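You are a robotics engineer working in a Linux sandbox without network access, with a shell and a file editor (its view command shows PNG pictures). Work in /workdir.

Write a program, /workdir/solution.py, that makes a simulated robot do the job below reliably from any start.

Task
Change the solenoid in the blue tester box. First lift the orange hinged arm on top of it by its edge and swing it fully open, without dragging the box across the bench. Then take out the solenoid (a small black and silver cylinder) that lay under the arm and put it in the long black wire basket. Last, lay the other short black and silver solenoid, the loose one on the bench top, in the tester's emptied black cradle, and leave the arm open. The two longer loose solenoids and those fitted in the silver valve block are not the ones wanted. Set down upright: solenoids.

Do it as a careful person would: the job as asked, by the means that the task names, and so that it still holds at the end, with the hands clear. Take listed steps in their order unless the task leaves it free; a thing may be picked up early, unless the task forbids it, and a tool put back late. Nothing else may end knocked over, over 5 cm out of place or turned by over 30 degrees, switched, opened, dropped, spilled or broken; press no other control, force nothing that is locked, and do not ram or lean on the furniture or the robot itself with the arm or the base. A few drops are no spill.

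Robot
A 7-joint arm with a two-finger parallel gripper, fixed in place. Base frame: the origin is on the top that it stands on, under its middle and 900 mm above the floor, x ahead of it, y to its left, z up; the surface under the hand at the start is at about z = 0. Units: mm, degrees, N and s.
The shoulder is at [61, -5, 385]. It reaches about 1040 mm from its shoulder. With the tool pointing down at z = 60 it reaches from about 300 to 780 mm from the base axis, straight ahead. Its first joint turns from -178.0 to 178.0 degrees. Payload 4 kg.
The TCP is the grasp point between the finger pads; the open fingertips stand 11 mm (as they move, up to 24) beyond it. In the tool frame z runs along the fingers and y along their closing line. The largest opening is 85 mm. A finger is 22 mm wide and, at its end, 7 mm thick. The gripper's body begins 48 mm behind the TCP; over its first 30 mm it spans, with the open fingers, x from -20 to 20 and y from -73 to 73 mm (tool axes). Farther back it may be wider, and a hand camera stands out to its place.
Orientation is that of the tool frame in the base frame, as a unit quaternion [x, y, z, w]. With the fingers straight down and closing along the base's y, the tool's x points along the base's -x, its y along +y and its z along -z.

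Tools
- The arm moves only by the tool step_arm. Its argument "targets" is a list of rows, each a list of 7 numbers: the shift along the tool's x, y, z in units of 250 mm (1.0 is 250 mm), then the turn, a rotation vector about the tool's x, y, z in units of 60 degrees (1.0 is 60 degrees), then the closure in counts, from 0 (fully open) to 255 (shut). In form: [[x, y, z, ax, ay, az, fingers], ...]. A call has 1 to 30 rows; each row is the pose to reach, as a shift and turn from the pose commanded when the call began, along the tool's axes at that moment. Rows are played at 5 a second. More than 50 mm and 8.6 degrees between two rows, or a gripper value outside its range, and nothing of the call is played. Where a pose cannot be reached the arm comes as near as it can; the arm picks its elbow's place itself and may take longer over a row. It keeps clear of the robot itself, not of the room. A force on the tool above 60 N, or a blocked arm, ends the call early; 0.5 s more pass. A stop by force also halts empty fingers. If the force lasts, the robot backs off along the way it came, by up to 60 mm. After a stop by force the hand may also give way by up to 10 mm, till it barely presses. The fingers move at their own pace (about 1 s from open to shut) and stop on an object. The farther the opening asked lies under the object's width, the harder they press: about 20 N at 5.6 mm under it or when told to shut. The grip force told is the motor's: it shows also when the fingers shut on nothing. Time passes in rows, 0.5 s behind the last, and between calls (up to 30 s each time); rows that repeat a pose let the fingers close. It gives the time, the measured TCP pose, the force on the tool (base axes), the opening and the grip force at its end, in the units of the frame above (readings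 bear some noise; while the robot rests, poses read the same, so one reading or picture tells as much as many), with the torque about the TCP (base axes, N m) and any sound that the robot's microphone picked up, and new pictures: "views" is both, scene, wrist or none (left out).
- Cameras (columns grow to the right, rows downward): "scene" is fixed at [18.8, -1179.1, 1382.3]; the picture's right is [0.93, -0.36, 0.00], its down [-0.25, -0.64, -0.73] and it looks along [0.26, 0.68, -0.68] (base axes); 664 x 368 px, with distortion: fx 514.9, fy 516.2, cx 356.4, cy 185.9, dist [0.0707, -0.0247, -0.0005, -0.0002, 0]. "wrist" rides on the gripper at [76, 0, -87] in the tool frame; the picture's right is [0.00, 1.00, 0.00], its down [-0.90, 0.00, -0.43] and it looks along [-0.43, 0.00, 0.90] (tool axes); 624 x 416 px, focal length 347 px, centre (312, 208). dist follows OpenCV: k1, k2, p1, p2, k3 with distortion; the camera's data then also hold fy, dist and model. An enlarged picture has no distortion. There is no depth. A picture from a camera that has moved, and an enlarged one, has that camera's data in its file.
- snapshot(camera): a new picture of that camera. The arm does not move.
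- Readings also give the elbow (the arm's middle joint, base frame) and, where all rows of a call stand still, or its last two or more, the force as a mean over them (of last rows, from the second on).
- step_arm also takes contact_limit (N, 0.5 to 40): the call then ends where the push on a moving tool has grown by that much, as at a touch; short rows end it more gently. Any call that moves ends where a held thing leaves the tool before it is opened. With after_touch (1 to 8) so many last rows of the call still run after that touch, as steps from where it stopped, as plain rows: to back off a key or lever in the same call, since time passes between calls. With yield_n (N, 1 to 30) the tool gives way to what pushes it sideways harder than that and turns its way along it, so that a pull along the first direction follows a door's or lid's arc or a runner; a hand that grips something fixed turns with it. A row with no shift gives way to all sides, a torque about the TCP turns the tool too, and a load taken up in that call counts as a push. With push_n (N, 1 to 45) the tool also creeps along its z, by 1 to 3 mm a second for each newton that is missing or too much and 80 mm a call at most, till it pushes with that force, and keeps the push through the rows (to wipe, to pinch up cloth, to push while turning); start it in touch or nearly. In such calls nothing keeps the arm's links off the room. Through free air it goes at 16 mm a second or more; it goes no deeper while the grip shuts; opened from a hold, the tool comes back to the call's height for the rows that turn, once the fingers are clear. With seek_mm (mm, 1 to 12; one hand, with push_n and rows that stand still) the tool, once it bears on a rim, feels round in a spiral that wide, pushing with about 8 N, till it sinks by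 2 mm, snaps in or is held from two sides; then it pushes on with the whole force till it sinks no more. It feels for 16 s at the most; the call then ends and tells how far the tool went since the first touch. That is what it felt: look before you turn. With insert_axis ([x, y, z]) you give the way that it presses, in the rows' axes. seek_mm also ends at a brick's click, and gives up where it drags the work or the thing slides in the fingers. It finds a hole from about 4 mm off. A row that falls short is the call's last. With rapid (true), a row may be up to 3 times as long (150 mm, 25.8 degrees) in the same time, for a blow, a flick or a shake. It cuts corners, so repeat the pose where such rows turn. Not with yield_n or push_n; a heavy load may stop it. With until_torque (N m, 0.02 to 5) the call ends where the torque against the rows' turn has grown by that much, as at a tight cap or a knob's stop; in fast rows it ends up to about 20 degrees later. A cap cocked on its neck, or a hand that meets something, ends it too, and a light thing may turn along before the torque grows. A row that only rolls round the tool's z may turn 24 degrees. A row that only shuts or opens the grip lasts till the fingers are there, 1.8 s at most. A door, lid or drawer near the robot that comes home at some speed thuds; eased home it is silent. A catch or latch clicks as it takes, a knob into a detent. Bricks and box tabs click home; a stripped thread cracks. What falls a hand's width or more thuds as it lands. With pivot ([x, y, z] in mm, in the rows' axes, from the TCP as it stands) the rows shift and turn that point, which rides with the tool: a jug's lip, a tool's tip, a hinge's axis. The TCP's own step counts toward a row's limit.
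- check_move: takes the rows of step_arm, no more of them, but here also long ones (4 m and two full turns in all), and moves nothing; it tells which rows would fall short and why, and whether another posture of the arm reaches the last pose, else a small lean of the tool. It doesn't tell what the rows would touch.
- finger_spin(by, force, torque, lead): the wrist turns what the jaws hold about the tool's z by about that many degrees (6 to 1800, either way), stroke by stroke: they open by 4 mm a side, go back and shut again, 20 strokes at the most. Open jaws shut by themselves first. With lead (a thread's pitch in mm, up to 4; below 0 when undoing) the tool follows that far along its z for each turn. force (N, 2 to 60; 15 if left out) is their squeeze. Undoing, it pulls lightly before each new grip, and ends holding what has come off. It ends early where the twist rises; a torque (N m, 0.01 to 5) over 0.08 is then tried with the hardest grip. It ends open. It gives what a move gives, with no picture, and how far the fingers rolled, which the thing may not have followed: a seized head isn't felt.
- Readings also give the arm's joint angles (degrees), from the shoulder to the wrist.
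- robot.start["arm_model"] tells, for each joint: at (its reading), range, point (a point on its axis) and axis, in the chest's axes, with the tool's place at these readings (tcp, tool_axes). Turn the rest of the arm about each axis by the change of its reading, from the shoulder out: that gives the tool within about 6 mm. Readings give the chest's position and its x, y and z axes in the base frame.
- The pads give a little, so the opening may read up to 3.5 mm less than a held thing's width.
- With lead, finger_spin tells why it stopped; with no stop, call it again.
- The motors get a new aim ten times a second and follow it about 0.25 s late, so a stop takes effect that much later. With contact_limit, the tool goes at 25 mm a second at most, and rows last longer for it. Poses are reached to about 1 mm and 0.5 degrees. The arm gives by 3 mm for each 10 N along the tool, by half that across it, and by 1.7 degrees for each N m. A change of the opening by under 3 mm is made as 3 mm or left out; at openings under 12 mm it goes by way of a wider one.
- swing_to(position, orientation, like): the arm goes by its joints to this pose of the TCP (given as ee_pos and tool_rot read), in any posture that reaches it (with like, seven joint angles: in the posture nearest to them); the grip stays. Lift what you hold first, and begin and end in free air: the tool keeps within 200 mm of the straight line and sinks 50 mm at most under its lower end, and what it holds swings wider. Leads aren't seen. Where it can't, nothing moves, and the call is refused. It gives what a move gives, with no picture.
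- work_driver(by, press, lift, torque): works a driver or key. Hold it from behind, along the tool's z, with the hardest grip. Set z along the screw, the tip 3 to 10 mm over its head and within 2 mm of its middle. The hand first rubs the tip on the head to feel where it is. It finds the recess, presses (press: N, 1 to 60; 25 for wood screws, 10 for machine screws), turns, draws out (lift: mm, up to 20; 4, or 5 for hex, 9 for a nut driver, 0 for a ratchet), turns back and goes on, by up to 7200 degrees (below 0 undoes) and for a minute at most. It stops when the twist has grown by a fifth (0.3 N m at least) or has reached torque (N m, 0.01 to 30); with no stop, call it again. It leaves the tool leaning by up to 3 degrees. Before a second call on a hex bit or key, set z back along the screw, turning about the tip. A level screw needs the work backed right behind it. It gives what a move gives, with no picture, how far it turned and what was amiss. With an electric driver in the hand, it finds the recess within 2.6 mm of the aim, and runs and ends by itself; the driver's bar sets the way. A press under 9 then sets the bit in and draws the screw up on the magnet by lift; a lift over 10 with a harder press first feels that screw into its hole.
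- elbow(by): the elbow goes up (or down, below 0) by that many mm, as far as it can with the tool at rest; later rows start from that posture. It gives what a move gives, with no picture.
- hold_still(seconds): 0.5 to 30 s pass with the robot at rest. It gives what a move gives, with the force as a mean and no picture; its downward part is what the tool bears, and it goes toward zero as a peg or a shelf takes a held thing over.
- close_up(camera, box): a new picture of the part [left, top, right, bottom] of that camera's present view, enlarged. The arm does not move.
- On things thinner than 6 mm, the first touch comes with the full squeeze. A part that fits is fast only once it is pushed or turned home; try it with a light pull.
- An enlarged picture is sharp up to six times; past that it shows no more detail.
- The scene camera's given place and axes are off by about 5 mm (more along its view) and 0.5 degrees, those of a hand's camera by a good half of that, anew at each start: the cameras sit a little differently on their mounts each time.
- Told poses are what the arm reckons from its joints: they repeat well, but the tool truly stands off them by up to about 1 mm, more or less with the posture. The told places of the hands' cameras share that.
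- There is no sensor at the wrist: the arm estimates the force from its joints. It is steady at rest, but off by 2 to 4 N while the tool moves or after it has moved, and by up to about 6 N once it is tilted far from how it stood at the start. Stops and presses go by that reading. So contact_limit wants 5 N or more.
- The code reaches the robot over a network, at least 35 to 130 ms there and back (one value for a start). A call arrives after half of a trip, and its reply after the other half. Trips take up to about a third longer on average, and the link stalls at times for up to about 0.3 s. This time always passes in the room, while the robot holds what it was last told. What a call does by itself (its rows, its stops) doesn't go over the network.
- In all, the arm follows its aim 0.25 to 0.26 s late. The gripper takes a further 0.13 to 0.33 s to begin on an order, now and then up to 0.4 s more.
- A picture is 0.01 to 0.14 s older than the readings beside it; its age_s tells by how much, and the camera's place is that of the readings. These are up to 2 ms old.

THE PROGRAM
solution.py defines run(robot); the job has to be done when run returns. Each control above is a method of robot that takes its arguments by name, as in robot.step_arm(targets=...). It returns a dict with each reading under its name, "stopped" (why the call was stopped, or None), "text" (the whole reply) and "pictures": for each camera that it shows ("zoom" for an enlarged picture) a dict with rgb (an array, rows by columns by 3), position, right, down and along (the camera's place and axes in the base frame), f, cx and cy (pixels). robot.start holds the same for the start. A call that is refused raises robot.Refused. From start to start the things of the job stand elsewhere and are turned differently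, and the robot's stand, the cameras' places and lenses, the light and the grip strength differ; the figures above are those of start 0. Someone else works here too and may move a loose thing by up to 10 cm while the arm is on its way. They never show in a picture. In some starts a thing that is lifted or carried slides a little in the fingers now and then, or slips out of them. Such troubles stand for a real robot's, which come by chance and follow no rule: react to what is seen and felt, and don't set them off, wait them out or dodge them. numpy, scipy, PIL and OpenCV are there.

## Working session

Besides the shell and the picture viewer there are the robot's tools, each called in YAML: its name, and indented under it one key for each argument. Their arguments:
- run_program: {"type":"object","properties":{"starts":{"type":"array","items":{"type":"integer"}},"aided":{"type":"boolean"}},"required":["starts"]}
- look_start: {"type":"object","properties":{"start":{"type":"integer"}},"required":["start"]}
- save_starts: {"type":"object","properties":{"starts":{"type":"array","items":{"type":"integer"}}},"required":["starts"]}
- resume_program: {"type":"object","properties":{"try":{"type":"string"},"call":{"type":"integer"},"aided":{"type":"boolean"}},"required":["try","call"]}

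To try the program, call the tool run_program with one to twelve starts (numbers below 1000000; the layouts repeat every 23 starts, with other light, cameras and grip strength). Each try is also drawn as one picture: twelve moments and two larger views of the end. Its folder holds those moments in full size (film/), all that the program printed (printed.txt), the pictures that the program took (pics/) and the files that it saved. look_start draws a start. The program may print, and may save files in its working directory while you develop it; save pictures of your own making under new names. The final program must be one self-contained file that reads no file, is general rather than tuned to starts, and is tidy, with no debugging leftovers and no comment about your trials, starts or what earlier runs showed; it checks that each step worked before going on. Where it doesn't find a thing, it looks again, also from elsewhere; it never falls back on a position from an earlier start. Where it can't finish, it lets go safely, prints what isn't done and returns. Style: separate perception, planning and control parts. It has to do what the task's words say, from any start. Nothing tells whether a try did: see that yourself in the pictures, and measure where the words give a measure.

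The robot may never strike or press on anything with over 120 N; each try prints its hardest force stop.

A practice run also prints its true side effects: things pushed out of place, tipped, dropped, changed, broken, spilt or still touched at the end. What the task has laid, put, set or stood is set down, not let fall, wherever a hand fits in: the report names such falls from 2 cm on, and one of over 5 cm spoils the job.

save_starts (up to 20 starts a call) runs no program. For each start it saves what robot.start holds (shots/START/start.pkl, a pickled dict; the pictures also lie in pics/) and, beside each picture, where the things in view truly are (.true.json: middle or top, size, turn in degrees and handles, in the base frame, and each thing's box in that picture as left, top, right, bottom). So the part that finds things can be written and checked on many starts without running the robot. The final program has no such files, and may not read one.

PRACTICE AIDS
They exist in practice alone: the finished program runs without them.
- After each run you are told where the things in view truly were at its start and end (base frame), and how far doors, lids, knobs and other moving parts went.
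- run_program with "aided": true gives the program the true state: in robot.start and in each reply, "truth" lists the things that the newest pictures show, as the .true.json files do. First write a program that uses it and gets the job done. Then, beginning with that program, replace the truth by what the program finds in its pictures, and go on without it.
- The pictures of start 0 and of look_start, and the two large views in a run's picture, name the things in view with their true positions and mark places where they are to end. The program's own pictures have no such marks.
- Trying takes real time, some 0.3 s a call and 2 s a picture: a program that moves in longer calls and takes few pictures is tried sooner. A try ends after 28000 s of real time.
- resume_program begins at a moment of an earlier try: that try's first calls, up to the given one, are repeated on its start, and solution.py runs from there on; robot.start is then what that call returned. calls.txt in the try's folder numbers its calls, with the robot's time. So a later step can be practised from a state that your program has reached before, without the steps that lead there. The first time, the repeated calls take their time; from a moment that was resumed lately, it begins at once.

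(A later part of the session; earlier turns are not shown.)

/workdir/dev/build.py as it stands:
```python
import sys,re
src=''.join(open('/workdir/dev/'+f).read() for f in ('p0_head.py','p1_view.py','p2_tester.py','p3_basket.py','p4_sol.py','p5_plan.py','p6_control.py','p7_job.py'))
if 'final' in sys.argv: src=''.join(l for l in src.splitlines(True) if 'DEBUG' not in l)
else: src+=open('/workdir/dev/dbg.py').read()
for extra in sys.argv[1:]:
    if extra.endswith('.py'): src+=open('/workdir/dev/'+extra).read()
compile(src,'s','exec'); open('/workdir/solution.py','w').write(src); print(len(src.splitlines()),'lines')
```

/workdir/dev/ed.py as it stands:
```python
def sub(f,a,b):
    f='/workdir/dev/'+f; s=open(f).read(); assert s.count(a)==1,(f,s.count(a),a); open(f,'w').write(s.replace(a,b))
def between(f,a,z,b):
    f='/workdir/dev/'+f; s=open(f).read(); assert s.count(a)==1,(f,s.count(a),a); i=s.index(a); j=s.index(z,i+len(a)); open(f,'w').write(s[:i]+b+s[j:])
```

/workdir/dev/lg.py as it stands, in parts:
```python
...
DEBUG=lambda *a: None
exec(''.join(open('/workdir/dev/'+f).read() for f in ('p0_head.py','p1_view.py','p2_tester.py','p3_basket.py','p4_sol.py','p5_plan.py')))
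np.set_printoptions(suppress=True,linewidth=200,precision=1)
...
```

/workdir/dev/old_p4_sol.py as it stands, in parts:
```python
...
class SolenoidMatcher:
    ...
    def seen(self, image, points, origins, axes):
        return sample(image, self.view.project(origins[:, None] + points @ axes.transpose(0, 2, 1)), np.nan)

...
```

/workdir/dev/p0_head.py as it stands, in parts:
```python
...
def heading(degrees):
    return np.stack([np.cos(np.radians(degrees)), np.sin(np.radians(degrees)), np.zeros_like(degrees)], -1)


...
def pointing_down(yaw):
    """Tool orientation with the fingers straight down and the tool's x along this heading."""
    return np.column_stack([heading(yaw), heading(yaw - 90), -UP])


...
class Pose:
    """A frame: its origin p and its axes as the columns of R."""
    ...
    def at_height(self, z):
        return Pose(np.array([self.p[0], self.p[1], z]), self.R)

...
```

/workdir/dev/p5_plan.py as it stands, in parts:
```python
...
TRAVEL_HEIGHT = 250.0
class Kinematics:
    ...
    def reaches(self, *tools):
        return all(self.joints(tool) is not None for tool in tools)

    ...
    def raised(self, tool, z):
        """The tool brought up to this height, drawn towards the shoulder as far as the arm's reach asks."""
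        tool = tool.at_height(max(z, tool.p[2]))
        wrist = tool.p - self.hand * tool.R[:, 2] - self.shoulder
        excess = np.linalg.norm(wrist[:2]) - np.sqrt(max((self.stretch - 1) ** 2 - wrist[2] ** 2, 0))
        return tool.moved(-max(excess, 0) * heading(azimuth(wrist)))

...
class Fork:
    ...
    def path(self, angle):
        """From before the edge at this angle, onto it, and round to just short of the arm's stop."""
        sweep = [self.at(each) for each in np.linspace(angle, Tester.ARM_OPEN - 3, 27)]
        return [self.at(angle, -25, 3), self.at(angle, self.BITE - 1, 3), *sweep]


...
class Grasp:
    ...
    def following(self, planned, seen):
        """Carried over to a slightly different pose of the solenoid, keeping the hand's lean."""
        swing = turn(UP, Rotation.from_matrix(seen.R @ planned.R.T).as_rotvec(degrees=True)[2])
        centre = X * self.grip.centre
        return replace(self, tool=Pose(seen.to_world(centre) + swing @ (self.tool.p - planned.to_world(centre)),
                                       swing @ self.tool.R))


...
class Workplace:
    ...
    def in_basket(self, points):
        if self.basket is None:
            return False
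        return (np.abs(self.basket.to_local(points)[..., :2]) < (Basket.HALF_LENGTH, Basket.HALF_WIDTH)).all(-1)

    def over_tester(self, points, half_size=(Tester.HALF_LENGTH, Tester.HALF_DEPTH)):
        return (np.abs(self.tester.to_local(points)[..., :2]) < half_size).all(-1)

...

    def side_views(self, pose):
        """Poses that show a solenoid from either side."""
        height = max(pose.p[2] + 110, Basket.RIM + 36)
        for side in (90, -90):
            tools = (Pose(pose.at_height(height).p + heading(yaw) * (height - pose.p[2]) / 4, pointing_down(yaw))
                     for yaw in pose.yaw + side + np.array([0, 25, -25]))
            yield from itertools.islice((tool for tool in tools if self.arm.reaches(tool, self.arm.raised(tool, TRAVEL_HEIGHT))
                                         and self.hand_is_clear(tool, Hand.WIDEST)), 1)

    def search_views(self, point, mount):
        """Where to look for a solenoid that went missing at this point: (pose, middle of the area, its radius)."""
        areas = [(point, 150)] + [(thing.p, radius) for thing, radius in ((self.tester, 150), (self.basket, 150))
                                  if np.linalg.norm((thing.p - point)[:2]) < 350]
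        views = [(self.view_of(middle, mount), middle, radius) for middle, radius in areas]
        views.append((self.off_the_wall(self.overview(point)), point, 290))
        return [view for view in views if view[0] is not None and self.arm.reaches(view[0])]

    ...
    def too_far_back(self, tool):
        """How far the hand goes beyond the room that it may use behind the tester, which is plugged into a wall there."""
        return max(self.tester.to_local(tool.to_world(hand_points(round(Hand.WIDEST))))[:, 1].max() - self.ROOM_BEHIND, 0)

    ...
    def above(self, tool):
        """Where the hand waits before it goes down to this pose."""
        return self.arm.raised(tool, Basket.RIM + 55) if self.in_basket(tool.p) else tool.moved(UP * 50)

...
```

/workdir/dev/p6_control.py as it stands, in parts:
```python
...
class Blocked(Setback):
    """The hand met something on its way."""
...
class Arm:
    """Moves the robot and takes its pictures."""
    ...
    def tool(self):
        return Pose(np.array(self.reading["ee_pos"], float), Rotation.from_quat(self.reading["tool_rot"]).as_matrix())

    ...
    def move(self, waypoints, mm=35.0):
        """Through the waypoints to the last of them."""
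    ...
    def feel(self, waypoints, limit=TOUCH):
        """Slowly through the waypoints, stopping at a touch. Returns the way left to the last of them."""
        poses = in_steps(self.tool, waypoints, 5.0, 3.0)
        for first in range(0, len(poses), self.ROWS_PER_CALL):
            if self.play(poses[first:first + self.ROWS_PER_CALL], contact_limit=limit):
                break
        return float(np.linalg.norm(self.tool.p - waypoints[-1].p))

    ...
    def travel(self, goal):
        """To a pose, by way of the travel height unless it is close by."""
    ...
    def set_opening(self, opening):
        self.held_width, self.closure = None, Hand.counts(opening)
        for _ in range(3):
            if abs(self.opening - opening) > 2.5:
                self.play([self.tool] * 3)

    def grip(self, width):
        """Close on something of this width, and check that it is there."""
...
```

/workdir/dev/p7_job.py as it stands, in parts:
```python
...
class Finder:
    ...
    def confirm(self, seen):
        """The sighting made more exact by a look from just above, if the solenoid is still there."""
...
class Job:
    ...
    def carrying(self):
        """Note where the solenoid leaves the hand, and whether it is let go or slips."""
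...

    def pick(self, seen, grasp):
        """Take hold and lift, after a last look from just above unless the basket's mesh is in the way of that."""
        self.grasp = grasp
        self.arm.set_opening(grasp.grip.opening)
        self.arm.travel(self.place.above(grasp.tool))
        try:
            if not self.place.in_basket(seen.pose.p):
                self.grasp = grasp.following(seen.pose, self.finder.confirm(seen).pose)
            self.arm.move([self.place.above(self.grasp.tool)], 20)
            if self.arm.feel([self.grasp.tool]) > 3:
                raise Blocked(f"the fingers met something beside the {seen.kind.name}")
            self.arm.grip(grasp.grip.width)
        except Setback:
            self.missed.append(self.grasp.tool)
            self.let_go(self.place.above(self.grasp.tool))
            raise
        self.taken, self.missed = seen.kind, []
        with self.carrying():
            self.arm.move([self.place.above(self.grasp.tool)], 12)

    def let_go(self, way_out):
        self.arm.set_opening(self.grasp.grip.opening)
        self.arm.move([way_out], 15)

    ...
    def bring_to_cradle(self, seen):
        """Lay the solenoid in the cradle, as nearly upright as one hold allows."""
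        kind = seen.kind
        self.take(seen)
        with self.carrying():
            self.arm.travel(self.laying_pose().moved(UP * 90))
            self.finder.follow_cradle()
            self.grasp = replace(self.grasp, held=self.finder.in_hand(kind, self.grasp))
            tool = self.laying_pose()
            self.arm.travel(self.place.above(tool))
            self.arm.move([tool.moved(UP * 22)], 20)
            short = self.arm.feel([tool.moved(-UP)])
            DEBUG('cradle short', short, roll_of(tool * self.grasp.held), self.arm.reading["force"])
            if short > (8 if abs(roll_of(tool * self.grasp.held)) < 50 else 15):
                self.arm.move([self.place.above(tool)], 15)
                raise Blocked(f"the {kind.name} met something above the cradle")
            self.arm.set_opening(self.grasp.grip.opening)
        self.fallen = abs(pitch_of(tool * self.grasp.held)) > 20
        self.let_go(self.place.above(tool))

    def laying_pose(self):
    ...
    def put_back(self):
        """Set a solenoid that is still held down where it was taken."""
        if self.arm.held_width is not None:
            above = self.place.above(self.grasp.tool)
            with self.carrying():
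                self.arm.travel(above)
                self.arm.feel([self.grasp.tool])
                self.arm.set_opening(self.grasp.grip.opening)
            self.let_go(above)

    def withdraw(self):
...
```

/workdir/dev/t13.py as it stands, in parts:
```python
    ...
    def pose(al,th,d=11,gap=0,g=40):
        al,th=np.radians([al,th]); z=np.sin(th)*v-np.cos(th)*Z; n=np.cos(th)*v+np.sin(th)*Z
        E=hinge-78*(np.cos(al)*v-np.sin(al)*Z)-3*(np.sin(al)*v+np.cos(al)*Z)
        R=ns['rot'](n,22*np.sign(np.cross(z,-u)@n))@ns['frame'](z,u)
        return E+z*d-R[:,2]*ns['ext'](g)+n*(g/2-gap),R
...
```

run_program:
  starts: [0,8,9,1,3,7]
  aided: true

```text
start 0: the program ran to its end; ended at 850 s after 431 calls; force stops 0; side effects: lockup solenoid was dropped, not set down; picture: runs/026_start0/film.png
truly, at the start (base frame, mm): probe arm middle [455.0, 215.0, 115.0], turned to 0.1 degrees (shut -9.0, open 106.0); spare solenoid middle [444.0, 192.0, 94.0], turned -45.0 degrees; mesh basket top [802.0, -19.0, 5.0], turned 173.0 degrees; lock-up solenoid middle [335.0, -179.0, 16.0], turned -96.0 degrees; tester cradle top [438.0, 198.0, 79.0], turned -45.0 degrees; solenoid tester middle [438.0, 198.0, 60.0], turned -45.0 degrees; solenoid tester plug middle [617.0, 434.0, 200.0], turned -45.0 degrees; bath lid middle [205.0, 502.0, 205.0], turned -45.0 degrees; ultrasonic bath plug middle [419.0, 632.0, 270.0], turned -45.0 degrees
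truly, at the end (base frame, mm): probe arm middle [494.0, 254.0, 152.0], turned to 106.0 degrees (shut -9.0, open 106.0); spare solenoid middle [757.0, -46.0, 19.0], turned -6.0 degrees; lock-up solenoid middle [440.0, 199.0, 95.0], turned 135.0 degrees; tester cradle top [438.0, 198.0, 79.0], turned -45.0 degrees; solenoid tester middle [438.0, 198.0, 60.0], turned -45.0 degrees; tester on key middle [410.0, 113.0, 35.0], slid to -0.0 (shut 0.0, open 2.0); test key middle [438.0, 84.0, 35.0], slid to -0.0 (shut 0.0, open 2.0); solenoid tester plug middle [617.0, 434.0, 200.0], turned -45.0 degrees; solenoid tester cord middle [558.0, 370.0, 38.0]; servo cover middle [269.0, 57.0, 6.0], turned -45.0 degrees; steel parts dish middle [364.0, -33.0, 21.0], turned -38.0 degrees; bath heat key middle [209.0, 365.0, 45.0], slid to -0.0 (shut 0.0, open 2.0); funnel middle [170.0, 156.0, 63.0], turned -45.0 degrees; bath lid middle [205.0, 502.0, 205.0], turned -45.0 degrees; ultrasonic bath plug middle [419.0, 632.0, 270.0], turned -45.0 degrees
truly, parts that move: probe arm turns from -9 (shut) to 106 (open) degrees: 0.1 at the start, 0.1 to 106 on the way, 106 at the end; tester on key slides from 0 (shut) to 2 (open) mm: -0 at the start, -0 to -0 on the way, -0 at the end; test key slides from 0 (shut) to 2 (open) mm: -0 at the start, -0 to -0 on the way, -0 at the end; pliers handle turns from 0 (shut) to 24 (open) degrees: -0 at the start, -0 to -0 on the way, -0 at the end; bath heat key slides from 0 (shut) to 2 (open) mm: -0 at the start, -0 to -0 on the way, -0 at the end; bath start key slides from 0 (shut) to 2 (open) mm: -0 at the start, -0 to -0 on the way, -0 at the end
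Trying again: the solenoid slipped out of the fingers.
Trying again: test drop.
Trying again: test drop.
Trying again: test drop.
Trying again: the new solenoid is no longer where it was.
Trying again: the new solenoid is no longer where it was.
Done: the old solenoid is in the basket, the new one in the cradle, and the orange arm is open.

start 8: the program ran to its end; ended at 788 s after 392 calls; force stops 0; side effects: funnel was pushed out of place; lockup solenoid was dropped, not set down; spare solenoid was dropped, not set down; picture: runs/026_start8/film.png
truly, at the start (base frame, mm): probe arm middle [526.0, 74.0, 115.0], turned to 0.1 degrees (shut -9.0, open 106.0); spare solenoid middle [515.0, 51.0, 94.0], turned -45.0 degrees; mesh basket top [969.0, -99.0, 5.0], turned -46.0 degrees; lock-up solenoid middle [216.0, -212.0, 16.0], turned -36.0 degrees; tester cradle top [509.0, 57.0, 79.0], turned -45.0 degrees; solenoid tester middle [509.0, 57.0, 60.0], turned -45.0 degrees; bath lid middle [276.0, 361.0, 205.0], turned -45.0 degrees; ultrasonic bath plug middle [490.0, 490.0, 270.0], turned -45.0 degrees; ultrasonic bath middle [276.0, 361.0, 93.0], turned -45.0 degrees; bath start key middle [252.0, 252.0, 45.0], slid to -0.0 (shut 0.0, open 2.0); bath heat key middle [280.0, 224.0, 45.0], slid to -0.0 (shut 0.0, open 2.0); ultrasonic bath cord middle [447.0, 474.0, 68.0]; solenoid tester plug middle [688.0, 292.0, 200.0], turned -45.0 degrees
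truly, at the end (base frame, mm): probe arm middle [564.0, 112.0, 152.0], turned to 106.0 degrees (shut -9.0, open 106.0); spare solenoid middle [937.0, -39.0, 19.0], turned -54.0 degrees; mesh basket top [969.0, -99.0, 5.0], turned -46.0 degrees; lock-up solenoid middle [508.0, 53.0, 95.0], turned 135.0 degrees; tester cradle top [509.0, 57.0, 79.0], turned -45.0 degrees; solenoid tester middle [509.0, 57.0, 60.0], turned -45.0 degrees; tester on key middle [480.0, -29.0, 35.0], slid to -0.0 (shut 0.0, open 2.0); test key middle [509.0, -57.0, 35.0], slid to -0.0 (shut 0.0, open 2.0); solenoid tester cord middle [629.0, 228.0, 38.0]; servo cover middle [340.0, -83.0, 6.0], turned -44.0 degrees; steel parts dish middle [438.0, -170.0, 21.0], turned -45.0 degrees; bath heat key middle [280.0, 224.0, 45.0], slid to -0.0 (shut 0.0, open 2.0); bath lid middle [276.0, 361.0, 205.0], turned -45.0 degrees; bath start key middle [252.0, 252.0, 45.0], slid to -0.0 (shut 0.0, open 2.0); ultrasonic bath plug middle [490.0, 490.0, 270.0], turned -45.0 degrees; funnel middle [170.0, 23.0, 63.0], turned -31.0 degrees
truly, parts that move: probe arm turns from -9 (shut) to 106 (open) degrees: 0.1 at the start, 0.1 to 106 on the way, 106 at the end; bath start key slides from 0 (shut) to 2 (open) mm: -0 at the start, -0 to -0 on the way, -0 at the end; bath heat key slides from 0 (shut) to 2 (open) mm: -0 at the start, -0 to -0 on the way, -0 at the end; tester on key slides from 0 (shut) to 2 (open) mm: -0 at the start, -0 to -0 on the way, -0 at the end; test key slides from 0 (shut) to 2 (open) mm: -0 at the start, -0 to -0 on the way, -0 at the end
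Trying again: test drop.
Trying again: test drop.
Trying again: the fingers met something beside the old solenoid.
Trying again: test drop.
Trying again: test drop.
Trying again: test drop.
Done: the old solenoid is in the basket, the new one in the cradle, and the orange arm is open.

start 9: the program ran to its end; ended at 513 s after 285 calls; force stops 0; side effects: spare solenoid was dropped, not set down; picture: runs/026_start9/film.png
truly, at the start (base frame, mm): probe arm middle [562.0, 109.0, 115.0], turned to 0.1 degrees (shut -9.0, open 106.0); spare solenoid middle [550.0, 86.0, 94.0], turned -45.0 degrees; mesh basket top [914.0, -107.0, 5.0], turned 147.0 degrees; lock-up solenoid middle [503.0, -326.0, 16.0], turned -50.0 degrees; tester cradle top [544.0, 92.0, 79.0], turned -45.0 degrees; solenoid tester middle [544.0, 92.0, 60.0], turned -45.0 degrees; bath lid middle [311.0, 396.0, 205.0], turned -45.0 degrees; ultrasonic bath plug middle [525.0, 525.0, 270.0], turned -45.0 degrees; bath heat key middle [316.0, 259.0, 45.0], slid to -0.0 (shut 0.0, open 2.0); solenoid tester plug middle [723.0, 327.0, 200.0], turned -45.0 degrees; bath start key middle [287.0, 287.0, 45.0], slid to -0.0 (shut 0.0, open 2.0)
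truly, at the end (base frame, mm): probe arm middle [600.0, 147.0, 152.0], turned to 106.0 degrees (shut -9.0, open 106.0); spare solenoid middle [535.0, 169.0, 88.0], turned 127.0 degrees; mesh basket top [914.0, -107.0, 5.0], turned 147.0 degrees; lock-up solenoid middle [503.0, -326.0, 16.0], turned -50.0 degrees; tester cradle top [544.0, 92.0, 79.0], turned -45.0 degrees; solenoid tester middle [544.0, 92.0, 60.0], turned -45.0 degrees; press lever middle [42.0, 706.0, 370.0], turned to -0.0 degrees (shut 0.0, open 126.0); bath lid middle [311.0, 396.0, 205.0], turned -45.0 degrees; press ram middle [-57.0, 693.0, 233.0], slid to -0.0 (shut 0.0, open 45.0); measuring jug middle [92.0, 502.0, 73.0], turned 45.0 degrees; lid middle [240.0, 665.0, 216.0], turned -45.0 degrees; pump hub bush middle [-64.0, 417.0, 45.0], slid to 0.0 (shut 0.0, open 15.0); pump hub middle [-64.0, 417.0, 20.0], turned -45.0 degrees; sun gear bush middle [-163.0, 488.0, 45.0], slid to 0.0 (shut 0.0, open 15.0); gearbox fluid bottle middle [240.0, 665.0, 112.0], turned -45.0 degrees; ultrasonic bath middle [311.0, 396.0, 93.0], turned -45.0 degrees
truly, parts that move: probe arm turns from -9 (shut) to 106 (open) degrees: 0.1 at the start, 0.1 to 106 on the way, 106 at the end; bath heat key slides from 0 (shut) to 2 (open) mm: -0 at the start, -0 to -0 on the way, -0 at the end; bath start key slides from 0 (shut) to 2 (open) mm: -0 at the start, -0 to -0 on the way, -0 at the end; tester on key slides from 0 (shut) to 2 (open) mm: -0 at the start, -0 to -0 on the way, -0 at the end; test key slides from 0 (shut) to 2 (open) mm: -0 at the start, -0 to -0 on the way, -0 at the end; press lever turns from 0 (shut) to 126 (open) degrees: -0 at the start, -0 to -0 on the way, -0 at the end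; press ram slides from 0 (shut) to 45 (open) mm: -0 at the start, -0 to -0 on the way, -0 at the end; pump hub bush slides from 0 (shut) to 15 (open) mm: 0 at the start, 0 to 0 on the way, 0 at the end
Trying again: the solenoid slipped out of the fingers.
Trying again: test drop.
Stopped, because the old solenoid was not found.
Not done: put the old solenoid in the basket; lay the new solenoid in the cradle; leave the orange arm open.

start 1: the program ran to its end; ended at 1018 s after 518 calls; force stops 0; side effects: lockup solenoid tipped; lockup solenoid was dropped, not set down; lock-up solenoid was let fall 18 cm into its place; picture: runs/026_start1/film.png
truly, at the start (base frame, mm): probe arm middle [526.0, 74.0, 115.0], turned to 0.1 degrees (shut -9.0, open 106.0); spare solenoid middle [515.0, 51.0, 94.0], turned -45.0 degrees; mesh basket top [868.0, -75.0, 5.0], turned -57.0 degrees; lock-up solenoid middle [219.0, -417.0, 16.0], turned -57.0 degrees; tester cradle top [509.0, 57.0, 79.0], turned -45.0 degrees; solenoid tester middle [509.0, 57.0, 60.0], turned -45.0 degrees; steel parts dish middle [438.0, -170.0, 21.0], turned -45.0 degrees; test key middle [509.0, -57.0, 35.0], slid to -0.0 (shut 0.0, open 2.0); tester on key middle [480.0, -29.0, 35.0], slid to -0.0 (shut 0.0, open 2.0); servo cover middle [339.0, -85.0, 6.0], turned -45.0 degrees; spacer sleeve middle [659.0, -364.0, 4.0], turned -45.0 degrees; valve body bolt middle [708.0, -300.0, 4.0], turned 175.0 degrees; valve body bolt middle [703.0, -314.0, 4.0], turned 178.0 degrees; valve body bolt middle [700.0, -334.0, 4.0], turned -156.0 degrees; valve body bolt middle [701.0, -346.0, 4.0], turned 176.0 degrees
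truly, at the end (base frame, mm): probe arm middle [564.0, 112.0, 152.0], turned to 106.0 degrees (shut -9.0, open 106.0); spare solenoid middle [822.0, -6.0, 20.0], turned 110.0 degrees; lock-up solenoid middle [360.0, 58.0, 27.0], turned -48.0 degrees; tester cradle top [509.0, 57.0, 79.0], turned -45.0 degrees; solenoid tester middle [509.0, 57.0, 60.0], turned -45.0 degrees; press lever middle [6.0, 671.0, 370.0], turned to -0.0 degrees (shut 0.0, open 126.0); lid middle [205.0, 629.0, 216.0], turned -45.0 degrees; bath lid middle [276.0, 361.0, 205.0], turned -45.0 degrees; press ram middle [-92.0, 658.0, 233.0], slid to -0.0 (shut 0.0, open 45.0); measuring jug middle [56.0, 467.0, 73.0], turned 45.0 degrees; pump hub bush middle [-99.0, 382.0, 45.0], slid to 0.0 (shut 0.0, open 15.0); gearbox fluid bottle middle [205.0, 629.0, 112.0], turned -45.0 degrees; ultrasonic bath middle [276.0, 361.0, 93.0], turned -45.0 degrees; pump hub middle [-99.0, 382.0, 20.0], turned -45.0 degrees; sun gear bush middle [-198.0, 452.0, 45.0], slid to 0.0 (shut 0.0, open 15.0); ultrasonic bath plug middle [490.0, 490.0, 270.0], turned -45.0 degrees
truly, parts that move: probe arm turns from -9 (shut) to 106 (open) degrees: 0.1 at the start, 0.1 to 106 on the way, 106 at the end; test key slides from 0 (shut) to 2 (open) mm: -0 at the start, -0 to -0 on the way, -0 at the end; tester on key slides from 0 (shut) to 2 (open) mm: -0 at the start, -0 to -0 on the way, -0 at the end; bath heat key slides from 0 (shut) to 2 (open) mm: -0 at the start, -0 to -0 on the way, -0 at the end; bath start key slides from 0 (shut) to 2 (open) mm: -0 at the start, -0 to -0 on the way, -0 at the end; press lever turns from 0 (shut) to 126 (open) degrees: -0 at the start, -0 to -0 on the way, -0 at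 the end; press ram slides from 0 (shut) to 45 (open) mm: -0 at the start, -0 to -0 on the way, -0 at the end; sun gear bush slides from 0 (shut) to 15 (open) mm: 0 at the start, 0 to 0 on the way, 0 at the end
Trying again: test drop.
Trying again: test drop.
Trying again: the basket is no longer where it was.
Trying again: test drop.
Trying again: the fingers met something beside the new solenoid.
Trying again: the fingers met something beside the new solenoid.
Trying again: the fingers met something beside the new solenoid.
Trying again: the fingers met something beside the new solenoid.
Trying again: the fingers met something beside the new solenoid.
Trying again: the fingers met something beside the new solenoid.
Trying again: test drop.
Trying again: test drop.
Stopped, because the new solenoid lies where the hand cannot take it.
Not done: lay the new solenoid in the cradle; leave the orange arm open.

start 3: the program ran to its end; ended at 494 s after 249 calls; force stops 0; side effects: lockup solenoid was dropped, not set down; picture: runs/026_start3/film.png
truly, at the start (base frame, mm): probe arm middle [562.0, 109.0, 115.0], turned to 0.1 degrees (shut -9.0, open 106.0); spare solenoid middle [550.0, 86.0, 94.0], turned -45.0 degrees; mesh basket top [952.0, -55.0, 5.0], turned 149.0 degrees; lock-up solenoid middle [218.0, -317.0, 16.0], turned -9.0 degrees; tester cradle top [544.0, 92.0, 79.0], turned -45.0 degrees; solenoid tester middle [544.0, 92.0, 60.0], turned -45.0 degrees; steel parts dish middle [474.0, -134.0, 21.0], turned -45.0 degrees
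truly, at the end (base frame, mm): probe arm middle [600.0, 147.0, 152.0], turned to 106.0 degrees (shut -9.0, open 106.0); spare solenoid middle [881.0, -4.0, 19.0], turned -35.0 degrees; mesh basket top [952.0, -55.0, 5.0], turned 149.0 degrees; lock-up solenoid middle [546.0, 93.0, 95.0], turned -45.0 degrees; tester cradle top [544.0, 92.0, 79.0], turned -45.0 degrees; solenoid tester middle [544.0, 92.0, 60.0], turned -45.0 degrees; tester on key middle [516.0, 7.0, 35.0], slid to -0.0 (shut 0.0, open 2.0); test key middle [544.0, -22.0, 35.0], slid to -0.0 (shut 0.0, open 2.0); solenoid tester plug middle [723.0, 328.0, 200.0], turned -45.0 degrees; solenoid tester cord middle [664.0, 264.0, 38.0]; servo cover middle [375.0, -49.0, 6.0], turned -45.0 degrees; steel parts dish middle [474.0, -134.0, 21.0], turned -45.0 degrees; bath heat key middle [315.0, 259.0, 45.0], slid to -0.0 (shut 0.0, open 2.0); funnel middle [276.0, 50.0, 63.0], turned -45.0 degrees; bath lid middle [311.0, 396.0, 205.0], turned -45.0 degrees; ultrasonic bath plug middle [525.0, 526.0, 270.0], turned -45.0 degrees
truly, parts that move: probe arm turns from -9 (shut) to 106 (open) degrees: 0.1 at the start, 0.1 to 106 on the way, 106 at the end; tester on key slides from 0 (shut) to 2 (open) mm: -0 at the start, -0 to -0 on the way, -0 at the end; test key slides from 0 (shut) to 2 (open) mm: -0 at the start, -0 to -0 on the way, -0 at the end; bath heat key slides from 0 (shut) to 2 (open) mm: -0 at the start, -0 to -0 on the way, -0 at the end; bath start key slides from 0 (shut) to 2 (open) mm: -0 at the start, -0 to -0 on the way, -0 at the end; pliers handle turns from 0 (shut) to 24 (open) degrees: -0 at the start, -0 to -0 on the way, -0 at the end
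Trying again: test drop.
Trying again: test drop.
Trying again: test drop.
Trying again: test drop.
Trying again: test drop.
Done: the old solenoid is in the basket, the new one in the cradle, and the orange arm is open.

start 7: the program ran to its end; ended at 733 s after 411 calls; force stops 3, the hardest at 77 N; side effects: spare solenoid was dropped, not set down; picture: runs/026_start7/film.png
truly, at the start (base frame, mm): probe arm middle [562.0, 109.0, 115.0], turned to 0.1 degrees (shut -9.0, open 106.0); spare solenoid middle [550.0, 86.0, 94.0], turned -45.0 degrees; mesh basket top [890.0, -99.0, 5.0], turned -25.0 degrees; lock-up solenoid middle [173.0, -226.0, 16.0], turned 136.0 degrees; tester cradle top [544.0, 92.0, 79.0], turned -45.0 degrees; solenoid tester middle [544.0, 92.0, 60.0], turned -45.0 degrees; tester on key middle [516.0, 7.0, 35.0], slid to -0.0 (shut 0.0, open 2.0); test key middle [544.0, -22.0, 35.0], slid to -0.0 (shut 0.0, open 2.0); solenoid tester plug middle [723.0, 328.0, 200.0], turned -45.0 degrees; servo cover middle [375.0, -49.0, 6.0], turned -45.0 degrees; steel parts dish middle [474.0, -134.0, 21.0], turned -45.0 degrees; solenoid tester cord middle [664.0, 264.0, 38.0]; funnel middle [276.0, 50.0, 63.0], turned -45.0 degrees; bath lid middle [311.0, 396.0, 205.0], turned -45.0 degrees
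truly, at the end (base frame, mm): probe arm middle [600.0, 147.0, 152.0], turned to 106.0 degrees (shut -9.0, open 106.0); spare solenoid middle [407.0, 254.0, 15.0], turned -105.0 degrees; mesh basket top [890.0, -99.0, 5.0], turned -25.0 degrees; lock-up solenoid middle [173.0, -226.0, 16.0], turned 136.0 degrees; tester cradle top [544.0, 92.0, 79.0], turned -45.0 degrees; solenoid tester middle [544.0, 92.0, 60.0], turned -45.0 degrees; bath lid middle [308.0, 377.0, 205.0], turned -49.0 degrees; press ram middle [-57.0, 693.0, 233.0], slid to -0.0 (shut 0.0, open 45.0); measuring jug middle [92.0, 502.0, 73.0], turned 45.0 degrees; lid middle [240.0, 665.0, 216.0], turned -45.0 degrees; pump hub bush middle [-64.0, 417.0, 45.0], slid to 0.0 (shut 0.0, open 15.0); pump hub middle [-64.0, 417.0, 20.0], turned -45.0 degrees; sun gear bush middle [-163.0, 488.0, 45.0], slid to 0.0 (shut 0.0, open 15.0); gearbox fluid bottle middle [240.0, 665.0, 112.0], turned -45.0 degrees; ultrasonic bath middle [311.0, 396.0, 93.0], turned -45.0 degrees; bath start key middle [287.0, 287.0, 45.0], slid to -0.0 (shut 0.0, open 2.0)
truly, parts that move: probe arm turns from -9 (shut) to 106 (open) degrees: 0.1 at the start, 0.1 to 106 on the way, 106 at the end; tester on key slides from 0 (shut) to 2 (open) mm: -0 at the start, -0 to -0 on the way, -0 at the end; test key slides from 0 (shut) to 2 (open) mm: -0 at the start, -0 to -0 on the way, -0 at the end; bath heat key slides from 0 (shut) to 2 (open) mm: -0 at the start, -0 to -0 on the way, -0 at the end; bath start key slides from 0 (shut) to 2 (open) mm: -0 at the start, -0 to -0 on the way, -0 at the end; press lever turns from 0 (shut) to 126 (open) degrees: -0 at the start, -0 to -0 on the way, -0 at the end; pump hub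 bush slides from 0 (shut) to 15 (open) mm: 0 at the start, 0 to 0 on the way, 0 at the end; press ram slides from 0 (shut) to 45 (open) mm: -0 at the start, -0 to -0 on the way, -0 at the end
Trying again: test drop.
Trying again: the arm could not get there.
Trying again: the hand met something.
Trying again: the hand met something.
Trying again: the hand met something.
Trying again: the hand met something.
Trying again: the hand met something.
Stopped, because the old solenoid was not found.
Not done: put the old solenoid in the basket; lay the new solenoid in the cradle; leave the orange arm open.
```

```bash
cd /workdir/dev; cat > t52.py <<'E'
import glob,re,numpy as np,sys
for d in sorted(glob.glob('/workdir/runs/0*')):
    run=d.split('/')[-1]
    if int(run[:3])<int(sys.argv[1]) or run[:3] in('014','020','021','024','025','026'): continue
    try: lines=open(d+'/debug.txt').read().splitlines()
    except Exception: continue
    T=None; kind='?'; out=[]; pend=None
    for l in lines:
        p=l.replace('[',' ').replace(']',' ').split()
        if p[:1]==['tester']: T=list(map(float,p[1:4]))
        if p[:1]==['fit'] and len(p)>2: kind=p[2]
        def loc(x,y):
            a=np.radians(T[2]); dx,dy=x-T[0],y-T[1]; return int(dx*np.cos(a)+dy*np.sin(a)),int(-dx*np.sin(a)+dy*np.cos(a))
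        if l.startswith('stop') and 'left' in l:
            x,y,z=map(float,re.findall(r'\[([^\]]*)\]',l)[0].split()); out.append(f'{kind}@{loc(x,y)} z{z:.0f}'); pend=True
        if pend and p[:1]==['joint']:
            x,y,z,yaw,pi,ro=map(float,p[1:7]); out[-1]+=f' ->{loc(x,y)} z{z:.0f} p{pi:.0f} r{ro:.0f}'; pend=None
    if out: print(run[:3],run[9:],' ; '.join(out),'|',open(d+'/printed.txt').read().splitlines()[-1][:8])
E
python t52.py 15; ls -d ../runs/0{15,16,17,18,19,22,23}* | wc -l
```

```text
015 0 new@(0, -3) z160 ->(3, -2) z94 p1 r-59 ; new@(7, -8) z152 ->(4, -1) z94 p-0 r-60 | Done: th
015 10 old@(7, 1) z154 ->(0, 2) z94 p-1 r-0 | Done: th
015 7 old@(7, 0) z159 ->(-3, 0) z94 p0 r0 ; new@(-37, -491) z223 ->(72, -539) z14 p-2 r-60 ; new@(5, 8) z291 | Not done
017 10 old@(29, 15) z249 ->(-75, 2) z94 p-8 r-179 ; old@(-70, -4) z158 ->(-73, 1) z94 p-8 r-180 ; old@(0, -1) z156 ->(5, -3) z93 p-4 r-105 ; old@(271, 138) z200 ->(99, -439) z11 p1 r0 | Not done
017 18 new@(111, -316) z251 ->(105, -376) z13 p-0 r0 | Done: th
018 16 new@(208, -441) z70 ->(218, -464) z12 p-1 r111 ; new@(216, -469) z77 ->(216, -463) z11 p0 r90 | Done: th
018 3 new@(66, -108) z248 ->(124, -212) z26 p-1 r-108 ; new@(125, -207) z86 ->(132, -202) z27 p-1 r110 | Done: th
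022 116 old@(10, -3) z179 ->(21, -4) z98 p7 r-83 ; new@(130, -540) z74 ->(115, -536) z12 p-0 r0 ; new@(141, -218) z249 ->(283, -331) z12 p-0 r108 | Done: th
022 122 old@(308, 64) z142 ->(353, 77) z16 p-1 r1 ; old@(335, 72) z98 ->(49, -491) z11 p-1 r-0 | Not done
022 126 new@(238, -220) z251 ->(266, -267) z12 p1 r-0 ; new@(264, -267) z191 ->(295, -363) z12 p0 r-0 | Done: th
022 130 old@(10, -5) z174 ->(19, -1) z91 p-1 r-60 ; old@(3, -4) z178 ->(22, 0) z91 p-1 r-30 ; new@(7, -521) z62 ->(8, -518) z12 p-0 r0 | Done: th
023 133 old@(11, -7) z170 ->(17, 1) z91 p-0 r-60 ; old@(1, -6) z173 ->(-3, -2) z91 p-0 r-0 ; old@(318, 159) z152 ->(91, -443) z12 p-1 r-0 ; new@(90, -440) z227 ->(88, -446) z12 p0 r-0 | Not done
023 134 old@(10, -11) z166 ->(14, 0) z92 p-1 r-30 | Done: th
023 137 old@(10, -8) z178 ->(70, -3) z88 p11 r-89 ; new@(23, -299) z248 ->(23, -350) z12 p-1 r-112 ; new@(53, -232) z232 | Not done
023 138 new@(192, -339) z193 ->(178, -328) z12 p0 r-0 | Done: th
023 139 old@(33, 17) z250 ->(-36, 0) z91 p-0 r-59 ; old@(-32, -7) z155 ->(-38, -1) z91 p-0 r-59 ; new@(131, -539) z183 ->(192, -515) z12 p-0 r1 | Done: th
52
```

```bash
cd /workdir/dev; grep -v -E '^  #|^fit|^kinds' ../runs/026_start1/debug.txt | cut -c1-120 | sed -n '/TESTDROP new/,$p' | head -40; echo; grep -v -E '^  #|^fit|^kinds' ../runs/026_start7/debug.txt | cut -c1-150 | sed -n '/TESTDROP/,$p' | head -20
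```

```text
TESTDROP new solenoid [495.5 -107.0 250.5]
SETBACK test drop
sides 2 [437.2 -119.3 25.6] 163.7 -0.55 -29.6 45.7
grasp 8.87 54.5 [14.5 3.9 -77.2]
confirm [437.2 -118.9 25.0] 163.6 0.18 -29.7 59.5
  joint [437.2 -119.3 25.6] 163.7 -0.12 -29.7 48.5
   truth lock- [438.0 -116.0 27.0] 162.0 tilt 20 [6.0 49.0]
stop stopped in row 12: the force on the tool changed by as much  [440.3 -124.8 39.3] [0.8 0.9 0.8]
   truth lock- [438.0 -118.0 29.0] 156.0 tilt 30 [10.0 48.0]
SETBACK the fingers met something beside the new solenoid
sides 2 [436.5 -114.5 25.8] 156.5 -0.55 -30.0 46.2
grasp 8.99 54.5 [14.9 2.0 95.4]
confirm [436.5 -115.1 24.7] 156.4 -0.03 -22.9 54.0
  joint [436.6 -114.7 25.8] 156.3 -0.26 -29.7 47.4
stop stopped in row 9: the force on the tool changed by as much a [439.0 -118.1 57.7] [0.6 0.6 1.4]
SETBACK the fingers met something beside the new solenoid
sides 2 [436.8 -114.6 26.0] 155.6 -0.41 -30.2 46.1
grasp 30.6 54.5 [-9.6 3.0 75.0]
confirm [435.9 -114.4 23.5] 158.2 -4.66 -34.9 39.4
  joint [436.9 -114.7 25.9] 155.8 0.09 -30.1 44.5
stop stopped in row 9: the force on the tool changed by as much a [441.1 -113.2 59.0] [0.3 0.8 3.1]
SETBACK the fingers met something beside the new solenoid
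sides 2 [436.6 -114.8 25.6] 155.7 -0.62 -29.7 47.2
grasp 51.9 54.5 [-9.5 3.2 -104.9]
confirm [436.4 -114.4 24.1] 155.7 0.48 -30.1 51.1
  joint [436.5 -114.8 25.5] 155.7 -0.57 -30.0 45.9
stop stopped in row 9: the force on the tool changed by as much a [440.1 -114.0 59.3] [-1.0 0.7 2.6]
SETBACK the fingers met something beside the new solenoid
sides 2 [436.7 -114.8 25.7] 155.9 -0.70 -29.9 45.4
grasp 113.9 54.5 [8.0 14.3 -102.5]
confirm [436.5 -113.8 24.8] 155.8 -0.15 -29.9 46.5
  joint [436.6 -114.8 25.9] 155.9 -0.65 -29.9 43.3
   truth lock- [438.0 -117.0 29.0] 155.0 tilt 27 [9.0 49.0]
stop stopped in row 11: the force on the tool changed by as much  [438.4 -124.6 45.5] [0.2 0.6 2.4]
   truth lock- [438.0 -119.0 29.0] 155.0 tilt 30 [10.0 48.0]
SETBACK the fingers met something beside the new solenoid
sides 2 [436.7 -114.7 25.4] 156.0 -0.41 -29.8 46.9
grasp 115.1 54.5 [37.0 15.2 111.6]
confirm [436.8 -115.1 24.5] 156.0 0.74 -29.7 57.0
  joint [436.7 -114.8 25.3] 156.2 -0.10 -29.6 48.0

TESTDROP old solenoid [722.3 -10.6 248.5]
SETBACK test drop
lag [371.9 271.5 191.8] [368.6 260.6 175.0] [15.0 35.2 -35.8 111.9 30.3 39.5 95.9] [-0.5 6.3 29.9]
short [374.0 267.2 188.1] [368.6 260.6 175.0] [15.4 35.8 -35.3 111.6 31.0 40.2 96.0] [3.5 15.1 53.6]
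short [366.1 253.9 220.9] [374.0 267.2 250.0] [14.7 33.5 -37.5 107.5 26.8 51.3 98.4] [0.6 -1.3 -3.5]
SETBACK the arm could not get there
sides 2 [509.5 116.7 103.0] 135.1 -1.34 142.1 16.9
sides 2 [509.7 116.6 102.6] 135.1 -0.83 171.4 17.9
lag [370.1 263.5 197.0] [368.3 260.9 175.0] [11.9 37.4 -42.2 109.9 34.9 46.4 91.4] [-5.9 -5.1 49.5]
stop stopped in row 2: the force on the tool passed its limit at  [370.0 263.9 198.1] [-2.9 -0.1 6.0]
SETBACK the hand met something
stop stopped in row 3: the held thing left the tool; the commande [369.8 263.4 236.1] [-1.0 0.8 -2.0]
SETBACK the hand met something
lag [372.8 266.8 193.6] [368.4 260.9 175.0] [9.9 37.2 -43.2 112.2 36.8 42.1 91.6] [-2.1 -4.3 40.8]
stop stopped in row 3: the force on the tool passed its limit at  [372.4 268.4 194.5] [-2.1 -0.9 4.6]
SETBACK the hand met something
stop stopped in row 2: the held thing left the tool; the commande [373.0 268.0 225.7] [0.0 -0.4 -2.9]
SETBACK the hand met something
lag [371.7 266.7 193.5] [368.6 260.7 175.0] [8.9 37.9 -44.9 112.1 38.1 42.9 89.9] [-2.7 -1.6 39.0]
stop stopped in row 3: the force on the tool passed its limit at  [371.9 268.2 194.2] [-0.6 -2.4 3.9]
```

```bash
cd /workdir/dev; cat > /tmp/e.py <<'E'
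import sys; sys.path.insert(0,'/workdir/dev')
from ed import *
f='p5_plan.py'
between(f,'    def side_views(self, pose):','    def search_views(','''    def side_views(self, pose):
        """Poses at travel height that show a solenoid from either side."""
        offset = 0.35 * (TRAVEL_HEIGHT - pose.p[2])
        for side in (90, -90):
            tools = (Pose(pose.at_height(TRAVEL_HEIGHT).p + heading(yaw) * offset, pointing_down(yaw))
                     for yaw in pose.yaw + side + np.array([0, 25, -25]))
            yield from itertools.islice((tool for tool in tools if self.arm.reaches(tool) and not self.too_far_back(tool)), 1)

''')
f='p7_job.py'
between(f,'    def pick(self, seen, grasp):','            self.arm.move([self.place.above(self.grasp.tool)], 20)','''    def pick(self, seen, grasp):
        """Take hold and lift, after a last look from just above unless the basket's mesh is in the way of that."""
        self.grasp = grasp
        self.arm.set_opening(grasp.grip.opening)
        try:
            self.approach(self.place.above(grasp.tool))
            if not self.place.in_basket(seen.pose.p):
                self.grasp = grasp.following(seen.pose, self.finder.confirm(seen).pose)
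''')
sub(f,'''            self.let_go(self.place.above(self.grasp.tool))
            raise
''','''            self.let_go(self.place.above(self.grasp.tool) if self.arm.tool.p[2] < self.place.above(self.grasp.tool).p[2] else self.arm.tool)
            raise
''')
E
python /tmp/e.py; sed -n '/    def pick/,/    def take/p' p7_job.py
```

```text
    def pick(self, seen, grasp):
        """Take hold and lift, after a last look from just above unless the basket's mesh is in the way of that."""
        self.grasp = grasp
        self.arm.set_opening(grasp.grip.opening)
        try:
            self.approach(self.place.above(grasp.tool))
            if not self.place.in_basket(seen.pose.p):
                self.grasp = grasp.following(seen.pose, self.finder.confirm(seen).pose)
            self.arm.move([self.place.above(self.grasp.tool)], 20)
            if self.arm.feel([self.grasp.tool]) > 3:
                raise Blocked(f"the fingers met something beside the {seen.kind.name}")
            self.arm.grip(grasp.grip.width)
        except Setback:
            self.missed.append(self.grasp.tool)
            self.let_go(self.place.above(self.grasp.tool) if self.arm.tool.p[2] < self.place.above(self.grasp.tool).p[2] else self.arm.tool)
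            raise
        self.taken, self.missed = seen.kind, []
        with self.carrying():
            self.arm.move([self.place.above(self.grasp.tool)], 12)

    def let_go(self, way_out):
        self.arm.set_opening(self.grasp.grip.opening)
        self.arm.move([way_out], 15)

    def take(self, seen):
```

```bash
cd /workdir/dev; cat > /tmp/e.py <<'E'
import sys; sys.path.insert(0,'/workdir/dev')
from ed import *
f='p7_job.py'
sub(f,'''            self.let_go(self.place.above(self.grasp.tool) if self.arm.tool.p[2] < self.place.above(self.grasp.tool).p[2] else self.arm.tool)
''','''            self.let_go()
''')
sub(f,'''    def let_go(self, way_out):
        self.arm.set_opening(self.grasp.grip.opening)
        self.arm.move([way_out], 15)
''','''    def approach(self, goal):
        """Apart from the tester and the basket, what stands on the bench is unknown, so there the hand feels its way down."""
        if not (self.place.over_tester(goal.p) or self.place.in_basket(goal.p)):
            self.arm.travel(self.arm.kinematics.raised(goal, TRAVEL_HEIGHT))
            if self.arm.feel([goal], 2 * Arm.TOUCH) > 4:
                raise Blocked("the hand met something on its way down")
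        self.arm.travel(goal)

    def let_go(self):
        self.arm.set_opening(self.grasp.grip.opening)
        self.arm.move([self.place.above(self.arm.tool)], 15)
''')
sub(f,'''        self.let_go(self.place.above(tool))
''','''        self.let_go()
''')
sub(f,'''            above = self.place.above(self.grasp.tool)
            with self.carrying():
                self.arm.travel(above)
                self.arm.feel([self.grasp.tool])
                self.arm.set_opening(self.grasp.grip.opening)
            self.let_go(above)
''','''            with self.carrying():
                self.arm.travel(self.place.above(self.grasp.tool))
                self.arm.feel([self.grasp.tool])
                self.arm.set_opening(self.grasp.grip.opening)
            self.let_go()
''')
E
python /tmp/e.py; grep -n "let_go" p7_job.py; python build.py
```

```text
353:            self.let_go()
367:    def let_go(self):
395:        self.let_go()
445:            self.let_go()
2116 lines
```

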